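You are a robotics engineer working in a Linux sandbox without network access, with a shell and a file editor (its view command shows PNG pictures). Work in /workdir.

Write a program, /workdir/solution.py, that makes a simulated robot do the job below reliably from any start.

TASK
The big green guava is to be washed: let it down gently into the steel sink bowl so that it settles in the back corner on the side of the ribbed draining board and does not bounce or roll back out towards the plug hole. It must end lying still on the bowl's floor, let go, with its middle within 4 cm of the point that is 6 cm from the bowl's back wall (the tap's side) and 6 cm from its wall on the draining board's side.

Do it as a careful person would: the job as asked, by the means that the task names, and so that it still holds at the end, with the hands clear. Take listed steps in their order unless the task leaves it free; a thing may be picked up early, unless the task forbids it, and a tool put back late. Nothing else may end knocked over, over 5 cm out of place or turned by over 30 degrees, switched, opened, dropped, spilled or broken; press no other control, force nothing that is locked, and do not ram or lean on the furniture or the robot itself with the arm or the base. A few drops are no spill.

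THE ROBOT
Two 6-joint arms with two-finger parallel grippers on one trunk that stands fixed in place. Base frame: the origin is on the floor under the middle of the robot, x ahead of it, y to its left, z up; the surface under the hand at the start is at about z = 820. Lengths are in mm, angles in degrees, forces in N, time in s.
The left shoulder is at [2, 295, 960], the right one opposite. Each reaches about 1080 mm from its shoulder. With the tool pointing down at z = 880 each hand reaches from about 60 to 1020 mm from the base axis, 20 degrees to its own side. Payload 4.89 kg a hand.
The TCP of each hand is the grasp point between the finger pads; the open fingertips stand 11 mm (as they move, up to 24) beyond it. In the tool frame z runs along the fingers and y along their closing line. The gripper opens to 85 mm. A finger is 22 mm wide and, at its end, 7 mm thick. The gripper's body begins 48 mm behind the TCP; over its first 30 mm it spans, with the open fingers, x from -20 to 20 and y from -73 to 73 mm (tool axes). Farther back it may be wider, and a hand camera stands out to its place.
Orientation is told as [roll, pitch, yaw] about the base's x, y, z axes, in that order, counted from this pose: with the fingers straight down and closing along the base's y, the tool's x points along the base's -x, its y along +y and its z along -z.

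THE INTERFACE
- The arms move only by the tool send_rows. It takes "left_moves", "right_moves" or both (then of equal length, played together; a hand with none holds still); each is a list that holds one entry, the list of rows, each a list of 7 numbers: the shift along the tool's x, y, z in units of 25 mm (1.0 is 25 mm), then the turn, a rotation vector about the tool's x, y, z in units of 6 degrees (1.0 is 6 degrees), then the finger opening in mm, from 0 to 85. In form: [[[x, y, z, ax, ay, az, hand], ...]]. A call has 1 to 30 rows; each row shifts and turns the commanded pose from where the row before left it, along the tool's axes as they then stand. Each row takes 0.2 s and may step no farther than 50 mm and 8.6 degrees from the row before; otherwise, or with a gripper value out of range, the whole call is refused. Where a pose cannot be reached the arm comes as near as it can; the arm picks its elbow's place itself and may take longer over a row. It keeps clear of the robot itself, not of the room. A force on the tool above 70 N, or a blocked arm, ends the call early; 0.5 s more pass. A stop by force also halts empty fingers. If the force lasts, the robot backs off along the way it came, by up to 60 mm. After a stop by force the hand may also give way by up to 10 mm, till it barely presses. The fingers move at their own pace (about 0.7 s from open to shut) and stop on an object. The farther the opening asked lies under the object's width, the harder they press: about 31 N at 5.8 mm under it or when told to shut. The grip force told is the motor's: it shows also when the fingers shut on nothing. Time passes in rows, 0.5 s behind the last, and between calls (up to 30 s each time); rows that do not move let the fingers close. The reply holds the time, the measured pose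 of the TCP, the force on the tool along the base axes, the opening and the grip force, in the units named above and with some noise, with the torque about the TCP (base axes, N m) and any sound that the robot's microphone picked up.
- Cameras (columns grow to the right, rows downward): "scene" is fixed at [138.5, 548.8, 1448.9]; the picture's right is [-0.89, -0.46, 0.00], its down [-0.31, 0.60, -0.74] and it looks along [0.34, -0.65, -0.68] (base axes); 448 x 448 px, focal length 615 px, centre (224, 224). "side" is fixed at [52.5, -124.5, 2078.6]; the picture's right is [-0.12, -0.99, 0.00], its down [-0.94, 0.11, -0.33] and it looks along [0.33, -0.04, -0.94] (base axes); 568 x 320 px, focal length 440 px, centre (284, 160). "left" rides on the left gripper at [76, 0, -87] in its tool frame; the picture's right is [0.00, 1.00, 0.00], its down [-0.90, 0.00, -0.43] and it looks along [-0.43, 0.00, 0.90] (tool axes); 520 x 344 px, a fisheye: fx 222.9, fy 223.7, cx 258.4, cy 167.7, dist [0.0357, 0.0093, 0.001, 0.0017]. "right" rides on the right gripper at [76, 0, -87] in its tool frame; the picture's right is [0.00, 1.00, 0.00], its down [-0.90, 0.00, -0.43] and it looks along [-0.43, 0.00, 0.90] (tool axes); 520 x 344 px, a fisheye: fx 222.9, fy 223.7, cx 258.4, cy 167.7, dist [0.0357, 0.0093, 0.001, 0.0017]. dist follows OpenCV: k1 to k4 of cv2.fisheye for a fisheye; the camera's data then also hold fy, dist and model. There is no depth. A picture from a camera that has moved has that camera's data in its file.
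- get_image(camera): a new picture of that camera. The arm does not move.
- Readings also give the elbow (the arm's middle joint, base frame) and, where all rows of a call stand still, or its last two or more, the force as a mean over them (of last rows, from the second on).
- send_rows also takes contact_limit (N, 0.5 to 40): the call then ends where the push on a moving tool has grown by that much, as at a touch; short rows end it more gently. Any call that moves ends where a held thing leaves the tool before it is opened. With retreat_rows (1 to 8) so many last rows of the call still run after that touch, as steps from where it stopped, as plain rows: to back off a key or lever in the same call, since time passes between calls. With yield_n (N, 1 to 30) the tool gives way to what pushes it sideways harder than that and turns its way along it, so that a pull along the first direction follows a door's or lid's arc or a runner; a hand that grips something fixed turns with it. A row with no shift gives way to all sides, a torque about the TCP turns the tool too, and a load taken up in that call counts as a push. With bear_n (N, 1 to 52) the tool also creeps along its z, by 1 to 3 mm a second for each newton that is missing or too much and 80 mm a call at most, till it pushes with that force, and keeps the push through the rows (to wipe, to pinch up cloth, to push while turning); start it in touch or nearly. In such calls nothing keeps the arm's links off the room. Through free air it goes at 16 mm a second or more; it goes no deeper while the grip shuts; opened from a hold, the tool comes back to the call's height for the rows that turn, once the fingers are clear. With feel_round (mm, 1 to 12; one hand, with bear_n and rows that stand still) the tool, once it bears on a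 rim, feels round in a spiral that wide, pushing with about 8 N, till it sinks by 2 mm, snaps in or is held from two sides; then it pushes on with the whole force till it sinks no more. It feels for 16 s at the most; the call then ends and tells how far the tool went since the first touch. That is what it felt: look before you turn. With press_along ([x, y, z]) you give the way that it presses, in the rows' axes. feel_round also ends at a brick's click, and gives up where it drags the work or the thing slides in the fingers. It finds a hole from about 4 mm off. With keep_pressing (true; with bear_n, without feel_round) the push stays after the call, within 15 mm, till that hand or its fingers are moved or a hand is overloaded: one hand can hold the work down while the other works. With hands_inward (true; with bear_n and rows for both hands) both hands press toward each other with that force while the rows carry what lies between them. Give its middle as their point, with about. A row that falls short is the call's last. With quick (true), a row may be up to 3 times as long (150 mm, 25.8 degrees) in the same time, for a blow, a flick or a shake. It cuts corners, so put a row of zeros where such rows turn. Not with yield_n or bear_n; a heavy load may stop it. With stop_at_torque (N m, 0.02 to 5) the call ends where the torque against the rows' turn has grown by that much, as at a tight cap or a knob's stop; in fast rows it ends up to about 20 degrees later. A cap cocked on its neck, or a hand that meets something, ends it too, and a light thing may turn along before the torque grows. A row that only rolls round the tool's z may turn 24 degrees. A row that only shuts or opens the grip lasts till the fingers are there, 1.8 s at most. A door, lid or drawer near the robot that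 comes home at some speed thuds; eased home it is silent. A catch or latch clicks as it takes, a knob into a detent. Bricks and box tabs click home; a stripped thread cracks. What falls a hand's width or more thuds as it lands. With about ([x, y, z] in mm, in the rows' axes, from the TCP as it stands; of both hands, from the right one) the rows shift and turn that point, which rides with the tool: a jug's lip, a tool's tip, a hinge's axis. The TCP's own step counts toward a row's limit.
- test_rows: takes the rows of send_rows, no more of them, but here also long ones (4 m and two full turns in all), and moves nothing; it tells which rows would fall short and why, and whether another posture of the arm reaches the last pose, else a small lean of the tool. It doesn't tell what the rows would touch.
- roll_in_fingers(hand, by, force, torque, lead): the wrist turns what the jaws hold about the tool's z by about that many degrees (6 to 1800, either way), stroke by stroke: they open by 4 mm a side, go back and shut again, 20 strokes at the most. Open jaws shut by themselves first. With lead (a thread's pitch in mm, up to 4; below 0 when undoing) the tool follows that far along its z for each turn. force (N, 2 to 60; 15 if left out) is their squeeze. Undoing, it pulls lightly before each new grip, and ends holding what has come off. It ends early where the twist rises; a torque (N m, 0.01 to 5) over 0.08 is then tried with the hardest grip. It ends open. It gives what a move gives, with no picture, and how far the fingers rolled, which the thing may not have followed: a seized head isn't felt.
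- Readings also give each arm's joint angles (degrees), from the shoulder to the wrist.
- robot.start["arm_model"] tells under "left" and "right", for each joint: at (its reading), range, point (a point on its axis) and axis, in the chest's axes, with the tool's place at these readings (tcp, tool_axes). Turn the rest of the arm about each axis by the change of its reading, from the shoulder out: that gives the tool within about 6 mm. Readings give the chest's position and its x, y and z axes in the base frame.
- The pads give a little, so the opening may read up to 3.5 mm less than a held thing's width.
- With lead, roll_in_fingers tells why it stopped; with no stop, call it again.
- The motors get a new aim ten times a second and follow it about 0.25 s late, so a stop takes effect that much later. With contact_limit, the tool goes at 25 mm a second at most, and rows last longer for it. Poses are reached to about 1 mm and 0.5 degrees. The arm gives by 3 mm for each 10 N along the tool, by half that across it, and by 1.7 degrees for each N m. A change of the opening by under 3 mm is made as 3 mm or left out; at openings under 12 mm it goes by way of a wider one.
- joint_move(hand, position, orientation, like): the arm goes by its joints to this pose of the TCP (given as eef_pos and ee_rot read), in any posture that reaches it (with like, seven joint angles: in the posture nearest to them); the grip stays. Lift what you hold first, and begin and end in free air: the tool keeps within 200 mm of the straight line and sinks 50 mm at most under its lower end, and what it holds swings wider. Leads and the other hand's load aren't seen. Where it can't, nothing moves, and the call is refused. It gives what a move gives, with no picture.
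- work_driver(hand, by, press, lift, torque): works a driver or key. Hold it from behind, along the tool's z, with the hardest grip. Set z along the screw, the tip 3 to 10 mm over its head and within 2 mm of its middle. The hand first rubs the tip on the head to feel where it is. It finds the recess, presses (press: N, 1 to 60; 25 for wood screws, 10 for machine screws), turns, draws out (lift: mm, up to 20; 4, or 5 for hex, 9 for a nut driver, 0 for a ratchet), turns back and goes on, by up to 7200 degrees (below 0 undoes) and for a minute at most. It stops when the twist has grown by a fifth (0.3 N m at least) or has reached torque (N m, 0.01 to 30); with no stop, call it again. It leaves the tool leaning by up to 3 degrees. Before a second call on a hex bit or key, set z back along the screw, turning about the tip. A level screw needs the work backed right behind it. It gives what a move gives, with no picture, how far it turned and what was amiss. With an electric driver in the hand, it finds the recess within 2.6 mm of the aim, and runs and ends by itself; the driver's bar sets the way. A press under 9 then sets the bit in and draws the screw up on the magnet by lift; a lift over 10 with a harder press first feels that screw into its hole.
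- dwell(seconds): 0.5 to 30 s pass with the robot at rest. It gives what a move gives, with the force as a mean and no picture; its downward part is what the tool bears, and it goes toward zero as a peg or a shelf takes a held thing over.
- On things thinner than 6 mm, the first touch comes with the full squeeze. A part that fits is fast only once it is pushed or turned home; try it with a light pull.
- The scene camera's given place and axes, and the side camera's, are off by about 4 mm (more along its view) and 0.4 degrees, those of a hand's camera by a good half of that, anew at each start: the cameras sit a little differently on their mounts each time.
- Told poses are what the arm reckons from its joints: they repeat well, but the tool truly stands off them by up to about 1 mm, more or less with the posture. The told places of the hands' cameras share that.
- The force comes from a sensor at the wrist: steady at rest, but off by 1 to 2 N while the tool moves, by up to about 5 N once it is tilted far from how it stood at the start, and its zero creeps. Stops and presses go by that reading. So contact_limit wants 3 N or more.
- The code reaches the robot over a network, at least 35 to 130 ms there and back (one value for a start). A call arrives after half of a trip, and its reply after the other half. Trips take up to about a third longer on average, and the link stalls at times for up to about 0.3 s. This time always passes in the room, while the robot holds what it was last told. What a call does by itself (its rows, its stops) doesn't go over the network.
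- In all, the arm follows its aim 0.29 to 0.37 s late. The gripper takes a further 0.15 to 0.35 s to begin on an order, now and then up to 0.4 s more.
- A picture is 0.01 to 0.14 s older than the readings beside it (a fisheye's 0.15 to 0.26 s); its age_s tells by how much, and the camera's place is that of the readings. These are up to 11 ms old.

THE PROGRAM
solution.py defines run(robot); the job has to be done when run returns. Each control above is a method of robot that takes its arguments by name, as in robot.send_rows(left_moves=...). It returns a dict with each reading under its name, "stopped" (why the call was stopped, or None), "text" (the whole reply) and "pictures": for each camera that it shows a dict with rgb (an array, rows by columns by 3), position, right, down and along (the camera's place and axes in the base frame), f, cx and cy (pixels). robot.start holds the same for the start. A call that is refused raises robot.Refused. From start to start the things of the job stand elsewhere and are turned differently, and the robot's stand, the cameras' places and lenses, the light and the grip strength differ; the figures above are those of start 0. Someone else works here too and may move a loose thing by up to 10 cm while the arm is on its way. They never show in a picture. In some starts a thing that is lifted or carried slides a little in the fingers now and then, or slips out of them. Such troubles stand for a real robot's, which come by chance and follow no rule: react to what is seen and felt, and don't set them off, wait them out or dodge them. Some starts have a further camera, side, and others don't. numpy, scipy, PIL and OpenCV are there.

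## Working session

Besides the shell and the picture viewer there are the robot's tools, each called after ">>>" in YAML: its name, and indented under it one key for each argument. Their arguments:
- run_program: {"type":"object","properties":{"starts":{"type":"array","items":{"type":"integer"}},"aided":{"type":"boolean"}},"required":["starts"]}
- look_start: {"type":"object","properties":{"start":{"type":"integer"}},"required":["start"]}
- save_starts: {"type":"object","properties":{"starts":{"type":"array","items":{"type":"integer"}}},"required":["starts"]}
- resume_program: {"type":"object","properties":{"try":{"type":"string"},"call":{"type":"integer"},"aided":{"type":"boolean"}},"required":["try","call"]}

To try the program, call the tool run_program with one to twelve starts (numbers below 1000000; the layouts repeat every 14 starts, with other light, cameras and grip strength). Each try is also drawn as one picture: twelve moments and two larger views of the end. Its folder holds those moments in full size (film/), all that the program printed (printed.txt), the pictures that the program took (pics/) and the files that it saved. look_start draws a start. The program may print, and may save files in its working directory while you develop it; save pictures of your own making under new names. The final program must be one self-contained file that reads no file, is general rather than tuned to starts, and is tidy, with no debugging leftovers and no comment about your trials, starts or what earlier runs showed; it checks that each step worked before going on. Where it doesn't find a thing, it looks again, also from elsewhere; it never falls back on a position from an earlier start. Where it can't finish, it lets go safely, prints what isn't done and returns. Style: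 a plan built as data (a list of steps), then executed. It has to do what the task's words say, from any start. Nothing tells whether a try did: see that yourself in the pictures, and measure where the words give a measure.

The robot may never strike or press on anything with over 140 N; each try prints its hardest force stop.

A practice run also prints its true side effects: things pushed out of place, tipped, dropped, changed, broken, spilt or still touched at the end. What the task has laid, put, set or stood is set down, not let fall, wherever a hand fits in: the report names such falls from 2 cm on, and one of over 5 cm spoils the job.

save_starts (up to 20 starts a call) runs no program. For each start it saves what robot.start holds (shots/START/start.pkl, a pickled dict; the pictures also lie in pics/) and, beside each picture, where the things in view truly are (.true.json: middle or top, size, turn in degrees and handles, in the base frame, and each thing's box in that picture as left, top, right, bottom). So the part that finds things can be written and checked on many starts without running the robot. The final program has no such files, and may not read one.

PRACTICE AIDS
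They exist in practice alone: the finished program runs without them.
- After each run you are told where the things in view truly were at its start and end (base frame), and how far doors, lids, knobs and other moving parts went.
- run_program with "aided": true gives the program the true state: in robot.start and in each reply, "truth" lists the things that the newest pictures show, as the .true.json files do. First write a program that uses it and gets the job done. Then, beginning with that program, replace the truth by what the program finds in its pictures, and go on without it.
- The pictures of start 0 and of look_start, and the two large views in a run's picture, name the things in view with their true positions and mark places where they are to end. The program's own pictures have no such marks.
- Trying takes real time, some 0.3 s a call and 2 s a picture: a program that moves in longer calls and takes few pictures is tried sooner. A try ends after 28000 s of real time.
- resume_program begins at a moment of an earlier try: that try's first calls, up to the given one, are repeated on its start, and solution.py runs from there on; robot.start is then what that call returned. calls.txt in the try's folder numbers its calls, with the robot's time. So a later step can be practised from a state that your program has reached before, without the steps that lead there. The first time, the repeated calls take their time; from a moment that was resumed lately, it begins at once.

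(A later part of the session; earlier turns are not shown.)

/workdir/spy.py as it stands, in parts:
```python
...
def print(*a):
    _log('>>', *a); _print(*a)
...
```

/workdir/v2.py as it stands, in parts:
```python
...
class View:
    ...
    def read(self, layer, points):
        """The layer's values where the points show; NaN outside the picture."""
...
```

>>> run_program:
  starts: [1027,1038,300057,70033,1090,300050,600070,78,52,50,70029,4213]

```text
start 1027: the program ran to its end; ended at 61 s after 31 calls; force stops 0; side effects: none; picture: runs/029_start1027/film.png
truly, at the start (base frame, mm): guava middle [569.0, -311.0, 853.0], turned 2.0 degrees; sink bowl inside top [560.0, 21.0, 650.0], turned -90.0 degrees; tap spout middle [717.0, 21.0, 1092.0], turned to 0.0 degrees (shut 0.0, open 60.0); tomato middle [396.0, -409.0, 843.0], turned 90.0 degrees; rice bowl middle [520.0, -420.0, 845.0], turned 90.0 degrees; tap lever middle [795.0, -39.0, 892.0], turned to 0.0 degrees (shut 0.0, open 40.0); plate middle [715.0, -450.0, 830.0], turned 90.0 degrees; dish soap dispenser head middle [637.0, -770.0, 983.0], slid to -0.0 (shut 0.0, open 18.0); plug middle [789.0, 195.0, 836.0], turned -90.0 degrees; rice bowl middle [520.0, -770.0, 847.0], turned 90.0 degrees; dish soap dispenser middle [650.0, -770.0, 885.0], turned -90.0 degrees
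truly, at the end (base frame, mm): guava middle [673.0, -120.0, 685.0], turned 17.0 degrees; sink bowl inside top [560.0, 21.0, 650.0], turned -90.0 degrees; tap spout middle [717.0, 21.0, 1092.0], turned to 0.0 degrees (shut 0.0, open 60.0); sponge middle [370.0, 350.0, 836.0]; tap lever middle [795.0, -39.0, 892.0], turned to 0.0 degrees (shut 0.0, open 40.0); dish rack middle [672.0, 428.0, 883.0], turned -180.0 degrees; rice bowl middle [520.0, -420.0, 845.0], turned 90.0 degrees; tomato middle [396.0, -409.0, 843.0], turned 90.0 degrees
truly, parts that move: tap spout turns from 0 (shut) to 60 (open) degrees: 0 at the start, 0 to 0 on the way, 0 at the end; tap lever turns from 0 (shut) to 40 (open) degrees: 0 at the start, 0 to 0 on the way, 0 at the end; dish soap dispenser head slides from 0 (shut) to 18 (open) mm: -0 at the start, -0 to -0 on the way, -0 at the end
The guava lies still in the corner, 16 mm from its goal.

start 1038: the program ran to its end; ended at 63 s after 32 calls; force stops 0; side effects: none; picture: runs/029_start1038/film.png
truly, at the start (base frame, mm): guava middle [467.0, -288.0, 853.0], turned -88.0 degrees; sink bowl inside top [510.0, 21.0, 650.0], turned -90.0 degrees; tap spout middle [667.0, 21.0, 1092.0], turned to 0.0 degrees (shut 0.0, open 60.0); rice bowl middle [470.0, -420.0, 845.0], turned 90.0 degrees; tomato middle [346.0, -409.0, 843.0], turned 90.0 degrees; plate middle [665.0, -450.0, 830.0], turned 90.0 degrees; tap lever middle [745.0, -39.0, 892.0], turned to 0.0 degrees (shut 0.0, open 40.0); dish soap dispenser head middle [587.0, -770.0, 983.0], slid to -0.0 (shut 0.0, open 18.0); plug middle [739.0, 195.0, 836.0], turned -90.0 degrees; rice bowl middle [470.0, -770.0, 847.0], turned 90.0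 degrees; dish soap dispenser middle [600.0, -770.0, 885.0], turned -90.0 degrees
truly, at the end (base frame, mm): guava middle [625.0, -130.0, 685.0], turned -89.0 degrees; sink bowl inside top [510.0, 21.0, 650.0], turned -90.0 degrees; tap spout middle [667.0, 21.0, 1092.0], turned to 0.0 degrees (shut 0.0, open 60.0); sponge middle [320.0, 350.0, 836.0]; tap lever middle [745.0, -39.0, 892.0], turned to 0.0 degrees (shut 0.0, open 40.0); rice bowl middle [470.0, -420.0, 845.0], turned 90.0 degrees; dish rack middle [622.0, 428.0, 883.0], turned -180.0 degrees; tomato middle [346.0, -409.0, 843.0], turned 90.0 degrees; chilli drawer middle [771.0, 437.0, 1099.0], slid to 0.0 (shut 0.0, open 91.0)
truly, parts that move: tap spout turns from 0 (shut) to 60 (open) degrees: 0 at the start, 0 to 0 on the way, 0 at the end; tap lever turns from 0 (shut) to 40 (open) degrees: 0 at the start, 0 to 0 on the way, 0 at the end; dish soap dispenser head slides from 0 (shut) to 18 (open) mm: -0 at the start, -0 to -0 on the way, -0 at the end; chilli drawer slides from 0 (shut) to 91 (open) mm: 0 at the start, 0 to 0 on the way, 0 at the end
The guava lies still in the corner, 7 mm from its goal.

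start 300057: the program ran to its end; ended at 65 s after 32 calls; force stops 0; side effects: none; picture: runs/029_start300057/film.png
truly, at the start (base frame, mm): guava middle [494.0, -222.0, 853.0], turned 85.0 degrees; sink bowl inside top [560.0, 70.0, 650.0], turned -90.0 degrees; tap spout middle [717.0, 70.0, 1092.0], turned to 0.0 degrees (shut 0.0, open 60.0); plate middle [715.0, -400.0, 830.0], turned 90.0 degrees; rice bowl middle [520.0, -370.0, 845.0], turned 90.0 degrees; dish soap dispenser head middle [637.0, -720.0, 983.0], slid to -0.0 (shut 0.0, open 18.0); tap lever middle [795.0, 11.0, 892.0], turned to 0.0 degrees (shut 0.0, open 40.0); dish soap dispenser middle [650.0, -720.0, 885.0], turned -90.0 degrees; tomato middle [395.0, -359.0, 843.0], turned 90.0 degrees; rice bowl middle [520.0, -720.0, 847.0], turned 90.0 degrees; soup bowl middle [820.0, -730.0, 851.0], turned 90.0 degrees; plug middle [789.0, 245.0, 836.0], turned -90.0 degrees; emergency lamp plug middle [883.0, -790.0, 1020.0], turned -90.0 degrees
truly, at the end (base frame, mm): guava middle [678.0, -79.0, 685.0], turned 85.0 degrees; sink bowl inside top [560.0, 70.0, 650.0], turned -90.0 degrees; tap spout middle [717.0, 70.0, 1092.0], turned to 0.0 degrees (shut 0.0, open 60.0); sponge middle [370.0, 400.0, 836.0]; tap lever middle [795.0, 11.0, 892.0], turned to 0.0 degrees (shut 0.0, open 40.0); rice bowl middle [520.0, -370.0, 845.0], turned 90.0 degrees; dish rack middle [672.0, 478.0, 883.0], turned -180.0 degrees; tomato middle [395.0, -359.0, 843.0], turned 90.0 degrees; chilli drawer middle [821.0, 486.0, 1099.0], slid to 0.0 (shut 0.0, open 91.0)
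truly, parts that move: tap spout turns from 0 (shut) to 60 (open) degrees: 0 at the start, 0 to 0 on the way, 0 at the end; dish soap dispenser head slides from 0 (shut) to 18 (open) mm: -0 at the start, -0 to -0 on the way, -0 at the end; tap lever turns from 0 (shut) to 40 (open) degrees: 0 at the start, 0 to 0 on the way, 0 at the end; chilli drawer slides from 0 (shut) to 91 (open) mm: 0 at the start, 0 to 0 on the way, 0 at the end
The guava lies still in the corner, 5 mm from its goal.

start 70033: the program ran to its end; ended at 63 s after 31 calls; force stops 0; side effects: none; picture: runs/029_start70033/film.png
truly, at the start (base frame, mm): guava middle [569.0, -311.0, 853.0], turned 2.0 degrees; sink bowl inside top [560.0, 21.0, 650.0], turned -90.0 degrees; rice bowl middle [520.0, -420.0, 845.0], turned 90.0 degrees; tap spout middle [717.0, 21.0, 1092.0], turned to 0.0 degrees (shut 0.0, open 60.0); tomato middle [396.0, -409.0, 843.0], turned 90.0 degrees; plate middle [715.0, -450.0, 830.0], turned 90.0 degrees; dish soap dispenser head middle [637.0, -770.0, 983.0], slid to -0.0 (shut 0.0, open 18.0); rice bowl middle [520.0, -770.0, 847.0], turned 90.0 degrees; dish soap dispenser middle [650.0, -770.0, 885.0], turned -90.0 degrees; tap lever middle [795.0, -39.0, 892.0], turned to 0.0 degrees (shut 0.0, open 40.0); sponge middle [370.0, 350.0, 836.0]
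truly, at the end (base frame, mm): guava middle [678.0, -130.0, 685.0], turned 17.0 degrees; sink bowl inside top [560.0, 21.0, 650.0], turned -90.0 degrees; tap spout middle [717.0, 21.0, 1092.0], turned to 0.0 degrees (shut 0.0, open 60.0); sponge middle [370.0, 350.0, 836.0]; tap lever middle [795.0, -39.0, 892.0], turned to 0.0 degrees (shut 0.0, open 40.0); dish rack middle [672.0, 428.0, 883.0], turned -180.0 degrees; rice bowl middle [520.0, -420.0, 845.0], turned 90.0 degrees; tomato middle [396.0, -409.0, 843.0], turned 90.0 degrees; chilli drawer middle [821.0, 437.0, 1099.0], slid to 0.0 (shut 0.0, open 91.0); nutmeg drawer middle [821.0, 437.0, 1167.0], slid to 0.0 (shut 0.0, open 91.0)
truly, parts that move: tap spout turns from 0 (shut) to 60 (open) degrees: 0 at the start, 0 to 0 on the way, 0 at the end; dish soap dispenser head slides from 0 (shut) to 18 (open) mm: -0 at the start, -0 to -0 on the way, -0 at the end; tap lever turns from 0 (shut) to 40 (open) degrees: 0 at the start, 0 to 0 on the way, 0 at the end; chilli drawer slides from 0 (shut) to 91 (open) mm: 0 at the start, 0 to 0 on the way, 0 at the end; nutmeg drawer slides from 0 (shut) to 91 (open) mm: 0 at the start, 0 to 0 on the way, 0 at the end
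The guava lies still in the corner, 9 mm from its goal.

start 1090: the program ran to its end; ended at 62 s after 31 calls; force stops 0; side effects: none; picture: runs/029_start1090/film.png
truly, at the start (base frame, mm): guava middle [659.0, -247.0, 853.0], turned 178.0 degrees; sink bowl inside top [560.0, 71.0, 650.0], turned -90.0 degrees; tap spout middle [717.0, 71.0, 1092.0], turned to 0.0 degrees (shut 0.0, open 60.0); plate middle [715.0, -400.0, 830.0], turned 90.0 degrees; rice bowl middle [520.0, -370.0, 845.0], turned 90.0 degrees; dish soap dispenser head middle [637.0, -720.0, 983.0], slid to -0.0 (shut 0.0, open 18.0); tap lever middle [795.0, 11.0, 892.0], turned to 0.0 degrees (shut 0.0, open 40.0); dish soap dispenser middle [650.0, -720.0, 885.0], turned -90.0 degrees; tomato middle [396.0, -359.0, 843.0], turned 90.0 degrees; rice bowl middle [520.0, -720.0, 847.0], turned 90.0 degrees; plug middle [789.0, 245.0, 836.0], turned -90.0 degrees; soup bowl middle [820.0, -730.0, 851.0], turned 90.0 degrees; emergency lamp plug middle [883.0, -790.0, 1020.0], turned -90.0 degrees; emergency lamp cord middle [869.0, -828.0, 1148.0]
truly, at the end (base frame, mm): guava middle [671.0, -73.0, 685.0], turned 179.0 degrees; sink bowl inside top [560.0, 71.0, 650.0], turned -90.0 degrees; tap spout middle [717.0, 71.0, 1092.0], turned to 0.0 degrees (shut 0.0, open 60.0); sponge middle [370.0, 400.0, 836.0]; tap lever middle [795.0, 11.0, 892.0], turned to 0.0 degrees (shut 0.0, open 40.0); rice bowl middle [520.0, -370.0, 845.0], turned 90.0 degrees; dish rack middle [672.0, 478.0, 883.0], turned -180.0 degrees; tomato middle [396.0, -359.0, 843.0], turned 90.0 degrees; chilli drawer middle [821.0, 487.0, 1099.0], slid to 0.0 (shut 0.0, open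 91.0)
truly, parts that move: tap spout turns from 0 (shut) to 60 (open) degrees: 0 at the start, 0 to 0 on the way, 0 at the end; dish soap dispenser head slides from 0 (shut) to 18 (open) mm: -0 at the start, -0 to -0 on the way, -0 at the end; tap lever turns from 0 (shut) to 40 (open) degrees: 0 at the start, 0 to 0 on the way, 0 at the end; chilli drawer slides from 0 (shut) to 91 (open) mm: 0 at the start, 0 to 0 on the way, 0 at the end
The guava lies still in the corner, 18 mm from its goal.

start 300050: the program ran to its end; ended at 65 s after 32 calls; force stops 0; side effects: none; picture: runs/029_start300050/film.png
truly, at the start (base frame, mm): guava middle [467.0, -288.0, 853.0], turned -88.0 degrees; sink bowl inside top [510.0, 21.0, 650.0], turned -90.0 degrees; tap spout middle [667.0, 21.0, 1092.0], turned to 0.0 degrees (shut 0.0, open 60.0); tap lever middle [745.0, -39.0, 892.0], turned to 0.0 degrees (shut 0.0, open 40.0); plate middle [665.0, -450.0, 830.0], turned 90.0 degrees; plug middle [739.0, 195.0, 836.0], turned -90.0 degrees; rice bowl middle [470.0, -420.0, 845.0], turned 90.0 degrees; dish soap dispenser head middle [587.0, -770.0, 983.0], slid to -0.0 (shut 0.0, open 18.0); dish soap dispenser middle [600.0, -770.0, 885.0], turned -90.0 degrees; tomato middle [346.0, -409.0, 843.0], turned 90.0 degrees; dish rack middle [622.0, 428.0, 883.0], turned -180.0 degrees; rice bowl middle [470.0, -770.0, 847.0], turned 90.0 degrees; soup bowl middle [770.0, -780.0, 851.0], turned 90.0 degrees; emergency lamp plug middle [833.0, -840.0, 1020.0], turned -90.0 degrees
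truly, at the end (base frame, mm): guava middle [629.0, -132.0, 685.0], turned -88.0 degrees; sink bowl inside top [510.0, 21.0, 650.0], turned -90.0 degrees; tap spout middle [667.0, 21.0, 1092.0], turned to 0.0 degrees (shut 0.0, open 60.0); sponge middle [320.0, 350.0, 836.0]; tap lever middle [745.0, -39.0, 892.0], turned to 0.0 degrees (shut 0.0, open 40.0); rice bowl middle [470.0, -420.0, 845.0], turned 90.0 degrees; dish rack middle [622.0, 428.0, 883.0], turned -180.0 degrees; tomato middle [346.0, -409.0, 843.0], turned 90.0 degrees
truly, parts that move: tap spout turns from 0 (shut) to 60 (open) degrees: 0 at the start, 0 to 0 on the way, 0 at the end; tap lever turns from 0 (shut) to 40 (open) degrees: 0 at the start, 0 to 0 on the way, 0 at the end; dish soap dispenser head slides from 0 (shut) to 18 (open) mm: -0 at the start, -0 to -0 on the way, -0 at the end
The guava lies still in the corner, 9 mm from its goal.

start 600070: the program ran to its end; ended at 68 s after 32 calls; force stops 0; side effects: none; picture: runs/029_start600070/film.png
truly, at the start (base frame, mm): guava middle [467.0, -288.0, 853.0], turned -88.0 degrees; sink bowl inside top [510.0, 21.0, 650.0], turned -90.0 degrees; tap spout middle [667.0, 21.0, 1092.0], turned to 0.0 degrees (shut 0.0, open 60.0); tap lever middle [745.0, -39.0, 892.0], turned to 0.0 degrees (shut 0.0, open 40.0); dish soap dispenser head middle [587.0, -770.0, 983.0], slid to -0.0 (shut 0.0, open 18.0); plug middle [739.0, 195.0, 836.0], turned -90.0 degrees; rice bowl middle [470.0, -420.0, 845.0], turned 90.0 degrees; plate middle [665.0, -450.0, 830.0], turned 90.0 degrees; dish soap dispenser middle [600.0, -770.0, 885.0], turned -90.0 degrees; rice bowl middle [470.0, -770.0,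 847.0], turned 90.0 degrees; tomato middle [346.0, -409.0, 843.0], turned 90.0 degrees; dish rack middle [622.0, 428.0, 883.0], turned -180.0 degrees; soup bowl middle [770.0, -780.0, 851.0], turned 90.0 degrees; emergency lamp plug middle [833.0, -840.0, 1020.0], turned -90.0 degrees; emergency lamp cord middle [819.0, -878.0, 1148.0]
truly, at the end (base frame, mm): guava middle [627.0, -133.0, 685.0], turned -89.0 degrees; sink bowl inside top [510.0, 21.0, 650.0], turned -90.0 degrees; tap spout middle [667.0, 21.0, 1092.0], turned to 0.0 degrees (shut 0.0, open 60.0); sponge middle [320.0, 350.0, 836.0]; tap lever middle [745.0, -39.0, 892.0], turned to 0.0 degrees (shut 0.0, open 40.0); rice bowl middle [470.0, -420.0, 845.0], turned 90.0 degrees; dish rack middle [622.0, 428.0, 883.0], turned -180.0 degrees; tomato middle [346.0, -409.0, 843.0], turned 90.0 degrees; plate middle [665.0, -450.0, 830.0], turned 90.0 degrees
truly, parts that move: tap spout turns from 0 (shut) to 60 (open) degrees: 0 at the start, 0 to 0 on the way, 0 at the end; tap lever turns from 0 (shut) to 40 (open) degrees: 0 at the start, 0 to 0 on the way, 0 at the end; dish soap dispenser head slides from 0 (shut) to 18 (open) mm: -0 at the start, -0 to -0 on the way, -0 at the end
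The guava lies still in the corner, 9 mm from its goal.

start 78: the program ran to its end; ended at 69 s after 34 calls; force stops 0; side effects: none; picture: runs/029_start78/film.png
truly, at the start (base frame, mm): guava middle [410.0, -161.0, 853.0], turned -86.0 degrees; sink bowl inside top [560.0, 121.0, 650.0], turned -90.0 degrees; tap spout middle [717.0, 121.0, 1092.0], turned to 0.0 degrees (shut 0.0, open 60.0); tap lever middle [795.0, 61.0, 892.0], turned to 0.0 degrees (shut 0.0, open 40.0); rice bowl middle [520.0, -320.0, 845.0], turned 90.0 degrees; plug middle [789.0, 295.0, 836.0], turned -90.0 degrees; tomato middle [395.0, -309.0, 843.0], turned 90.0 degrees; plate middle [715.0, -350.0, 830.0], turned 90.0 degrees; dish soap dispenser head middle [637.0, -670.0, 983.0], slid to -0.0 (shut 0.0, open 18.0); dish rack middle [672.0, 528.0, 883.0], turned -180.0 degrees; rice bowl middle [520.0, -670.0, 847.0], turned 90.0 degrees; dish soap dispenser middle [650.0, -670.0, 885.0], turned -90.0 degrees; sponge middle [370.0, 450.0, 836.0]
truly, at the end (base frame, mm): guava middle [679.0, -28.0, 685.0], turned -86.0 degrees; sink bowl inside top [560.0, 121.0, 650.0], turned -90.0 degrees; tap spout middle [717.0, 121.0, 1092.0], turned to 0.0 degrees (shut 0.0, open 60.0); sponge middle [370.0, 450.0, 836.0]; tap lever middle [795.0, 61.0, 892.0], turned to 0.0 degrees (shut 0.0, open 40.0); dish rack middle [672.0, 528.0, 883.0], turned -180.0 degrees; rice bowl middle [520.0, -320.0, 845.0], turned 90.0 degrees; tomato middle [395.0, -309.0, 843.0], turned 90.0 degrees
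truly, parts that move: tap spout turns from 0 (shut) to 60 (open) degrees: 0 at the start, 0 to 0 on the way, 0 at the end; tap lever turns from 0 (shut) to 40 (open) degrees: 0 at the start, 0 to 0 on the way, 0 at the end; dish soap dispenser head slides from 0 (shut) to 18 (open) mm: -0 at the start, -0 to -0 on the way, -0 at the end
The guava lies still in the corner, 8 mm from its goal.

start 52: the program ran to its end; ended at 65 s after 33 calls; force stops 0; side effects: none; picture: runs/029_start52/film.png
truly, at the start (base frame, mm): guava middle [589.0, -150.0, 853.0], turned 1.0 degrees; sink bowl inside top [560.0, 120.0, 650.0], turned -90.0 degrees; tap spout middle [717.0, 120.0, 1092.0], turned to 0.0 degrees (shut 0.0, open 60.0); plate middle [715.0, -350.0, 830.0], turned 90.0 degrees; plug middle [789.0, 295.0, 836.0], turned -90.0 degrees; rice bowl middle [520.0, -320.0, 845.0], turned 90.0 degrees; tap lever middle [795.0, 61.0, 892.0], turned to 0.0 degrees (shut 0.0, open 40.0); dish soap dispenser head middle [637.0, -670.0, 983.0], slid to -0.0 (shut 0.0, open 18.0); dish soap dispenser middle [650.0, -670.0, 885.0], turned -90.0 degrees; dish rack middle [672.0, 528.0, 883.0], turned -180.0 degrees; tomato middle [395.0, -309.0, 843.0], turned 90.0 degrees; rice bowl middle [520.0, -670.0, 847.0], turned 90.0 degrees; soup bowl middle [820.0, -680.0, 851.0], turned 90.0 degrees; sponge middle [370.0, 450.0, 836.0]; emergency lamp plug middle [883.0, -740.0, 1020.0], turned -90.0 degrees; emergency lamp cord middle [869.0, -778.0, 1148.0]
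truly, at the end (base frame, mm): guava middle [680.0, -32.0, 685.0], turned 3.0 degrees; sink bowl inside top [560.0, 120.0, 650.0], turned -90.0 degrees; tap spout middle [717.0, 120.0, 1092.0], turned to 0.0 degrees (shut 0.0, open 60.0); sponge middle [370.0, 450.0, 836.0]; tap lever middle [795.0, 61.0, 892.0], turned to 0.0 degrees (shut 0.0, open 40.0); rice bowl middle [520.0, -320.0, 845.0], turned 90.0 degrees; dish rack middle [672.0, 528.0, 883.0], turned -180.0 degrees; tomato middle [395.0, -309.0, 843.0], turned 90.0 degrees; plate middle [715.0, -350.0, 830.0], turned 90.0 degrees
truly, parts that move: tap spout turns from 0 (shut) to 60 (open) degrees: 0 at the start, 0 to 0 on the way, 0 at the end; tap lever turns from 0 (shut) to 40 (open) degrees: 0 at the start, 0 to 0 on the way, 0 at the end; dish soap dispenser head slides from 0 (shut) to 18 (open) mm: -0 at the start, -0 to -0 on the way, -0 at the end
The guava lies still in the corner, 8 mm from its goal.

start 50: the program ran to its end; ended at 65 s after 33 calls; force stops 0; side effects: none; picture: runs/029_start50/film.png
truly, at the start (base frame, mm): guava middle [410.0, -161.0, 853.0], turned -86.0 degrees; sink bowl inside top [560.0, 120.0, 650.0], turned -90.0 degrees; tap spout middle [717.0, 120.0, 1092.0], turned to 0.0 degrees (shut 0.0, open 60.0); rice bowl middle [520.0, -320.0, 845.0], turned 90.0 degrees; tomato middle [395.0, -309.0, 843.0], turned 90.0 degrees; dish soap dispenser head middle [637.0, -670.0, 983.0], slid to -0.0 (shut 0.0, open 18.0); plate middle [715.0, -350.0, 830.0], turned 90.0 degrees; rice bowl middle [520.0, -670.0, 847.0], turned 90.0 degrees; dish soap dispenser middle [650.0, -670.0, 885.0], turned -90.0 degrees; tap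 lever middle [795.0, 61.0, 892.0], turned to 0.0 degrees (shut 0.0, open 40.0); plug middle [789.0, 295.0, 836.0], turned -90.0 degrees; dish rack middle [672.0, 528.0, 883.0], turned -180.0 degrees; sponge middle [370.0, 450.0, 836.0]; soup bowl middle [820.0, -680.0, 851.0], turned 90.0 degrees; chilli drawer middle [821.0, 536.0, 1099.0], slid to 0.0 (shut 0.0, open 91.0)
truly, at the end (base frame, mm): guava middle [681.0, -32.0, 685.0], turned -86.0 degrees; sink bowl inside top [560.0, 120.0, 650.0], turned -90.0 degrees; tap spout middle [717.0, 120.0, 1092.0], turned to 0.0 degrees (shut 0.0, open 60.0); sponge middle [370.0, 450.0, 836.0]; tap lever middle [795.0, 61.0, 892.0], turned to 0.0 degrees (shut 0.0, open 40.0); dish rack middle [672.0, 528.0, 883.0], turned -180.0 degrees; rice bowl middle [520.0, -320.0, 845.0], turned 90.0 degrees; tomato middle [395.0, -309.0, 843.0], turned 90.0 degrees; chilli drawer middle [821.0, 536.0, 1099.0], slid to 0.0 (shut 0.0, open 91.0); plate middle [715.0, -350.0, 830.0], turned 90.0 degrees
truly, parts that move: tap spout turns from 0 (shut) to 60 (open) degrees: 0 at the start, 0 to 0 on the way, 0 at the end; dish soap dispenser head slides from 0 (shut) to 18 (open) mm: -0 at the start, -0 to -0 on the way, -0 at the end; tap lever turns from 0 (shut) to 40 (open) degrees: 0 at the start, 0 to 0 on the way, 0 at the end; chilli drawer slides from 0 (shut) to 91 (open) mm: 0 at the start, 0 to 0 on the way, 0 at the end
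The guava lies still in the corner, 4 mm from its goal.

start 70029: the program ran to its end; ended at 64 s after 32 calls; force stops 0; side effects: none; picture: runs/029_start70029/film.png
truly, at the start (base frame, mm): guava middle [417.0, -248.0, 853.0], turned 1.0 degrees; sink bowl inside top [510.0, 71.0, 650.0], turned -90.0 degrees; tap spout middle [667.0, 71.0, 1092.0], turned to 0.0 degrees (shut 0.0, open 60.0); rice bowl middle [470.0, -370.0, 845.0], turned 90.0 degrees; plate middle [665.0, -400.0, 830.0], turned 90.0 degrees; dish soap dispenser head middle [587.0, -720.0, 983.0], slid to -0.0 (shut 0.0, open 18.0); tomato middle [346.0, -359.0, 843.0], turned 90.0 degrees; tap lever middle [745.0, 11.0, 892.0], turned to 0.0 degrees (shut 0.0, open 40.0); dish soap dispenser middle [600.0, -720.0, 885.0], turned -90.0 degrees; rice bowl middle [470.0, -720.0, 847.0], turned 90.0 degrees; plug middle [739.0, 245.0, 836.0], turned -90.0 degrees; soup bowl middle [770.0, -730.0, 851.0], turned 90.0 degrees
truly, at the end (base frame, mm): guava middle [627.0, -81.0, 685.0], turned 1.0 degrees; sink bowl inside top [510.0, 71.0, 650.0], turned -90.0 degrees; tap spout middle [667.0, 71.0, 1092.0], turned to 0.0 degrees (shut 0.0, open 60.0); sponge middle [320.0, 400.0, 836.0]; tap lever middle [745.0, 11.0, 892.0], turned to 0.0 degrees (shut 0.0, open 40.0); rice bowl middle [470.0, -370.0, 845.0], turned 90.0 degrees; dish rack middle [622.0, 478.0, 883.0], turned -180.0 degrees; tomato middle [346.0, -359.0, 843.0], turned 90.0 degrees; chilli drawer middle [771.0, 487.0, 1099.0], slid to 0.0 (shut 0.0, open 91.0)
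truly, parts that move: tap spout turns from 0 (shut) to 60 (open) degrees: 0 at the start, 0 to 0 on the way, 0 at the end; dish soap dispenser head slides from 0 (shut) to 18 (open) mm: -0 at the start, -0 to -0 on the way, -0 at the end; tap lever turns from 0 (shut) to 40 (open) degrees: 0 at the start, 0 to 0 on the way, 0 at the end; chilli drawer slides from 0 (shut) to 91 (open) mm: 0 at the start, 0 to 0 on the way, 0 at the end
The guava lies still in the corner, 8 mm from its goal.

start 4213: the program ran to its end; ended at 64 s after 31 calls; force stops 0; side effects: none; picture: runs/029_start4213/film.png
truly, at the start (base frame, mm): guava middle [509.0, -310.0, 853.0], turned 3.0 degrees; sink bowl inside top [510.0, 21.0, 650.0], turned -90.0 degrees; tap spout middle [667.0, 21.0, 1092.0], turned to 0.0 degrees (shut 0.0, open 60.0); dish soap dispenser head middle [587.0, -770.0, 983.0], slid to -0.0 (shut 0.0, open 18.0); rice bowl middle [470.0, -420.0, 845.0], turned 90.0 degrees; plate middle [665.0, -450.0, 830.0], turned 90.0 degrees; tomato middle [346.0, -409.0, 843.0], turned 90.0 degrees; dish soap dispenser middle [600.0, -770.0, 885.0], turned -90.0 degrees; tap lever middle [745.0, -39.0, 892.0], turned to 0.0 degrees (shut 0.0, open 40.0); rice bowl middle [470.0, -770.0, 847.0], turned 90.0 degrees; plug middle [739.0, 195.0, 836.0], turned -90.0 degrees; soup bowl middle [770.0, -780.0, 851.0], turned 90.0 degrees
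truly, at the end (base frame, mm): guava middle [627.0, -127.0, 685.0], turned 18.0 degrees; sink bowl inside top [510.0, 21.0, 650.0], turned -90.0 degrees; tap spout middle [667.0, 21.0, 1092.0], turned to 0.0 degrees (shut 0.0, open 60.0); sponge middle [320.0, 350.0, 836.0]; tap lever middle [745.0, -39.0, 892.0], turned to 0.0 degrees (shut 0.0, open 40.0); rice bowl middle [470.0, -420.0, 845.0], turned 90.0 degrees; dish rack middle [622.0, 428.0, 883.0], turned -180.0 degrees; tomato middle [346.0, -409.0, 843.0], turned 90.0 degrees; chilli drawer middle [771.0, 437.0, 1099.0], slid to 0.0 (shut 0.0, open 91.0)
truly, parts that move: tap spout turns from 0 (shut) to 60 (open) degrees: 0 at the start, 0 to 0 on the way, 0 at the end; dish soap dispenser head slides from 0 (shut) to 18 (open) mm: -0 at the start, -0 to -0 on the way, -0 at the end; tap lever turns from 0 (shut) to 40 (open) degrees: 0 at the start, 0 to 0 on the way, 0 at the end; chilli drawer slides from 0 (shut) to 91 (open) mm: 0 at the start, 0 to 0 on the way, 0 at the end
The guava lies still in the corner, 9 mm from its goal.
```

```bash
cd /workdir && cmp solution.py v2.py && echo same && python3 -c "import ast;ast.parse(open('solution.py').read());print('parses')" && wc -l solution.py && grep -nE "open\(|pickle|truth|imwrite|np\.load|np\.save" solution.py; echo done
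```

```text
same
parses
731 solution.py
done
```

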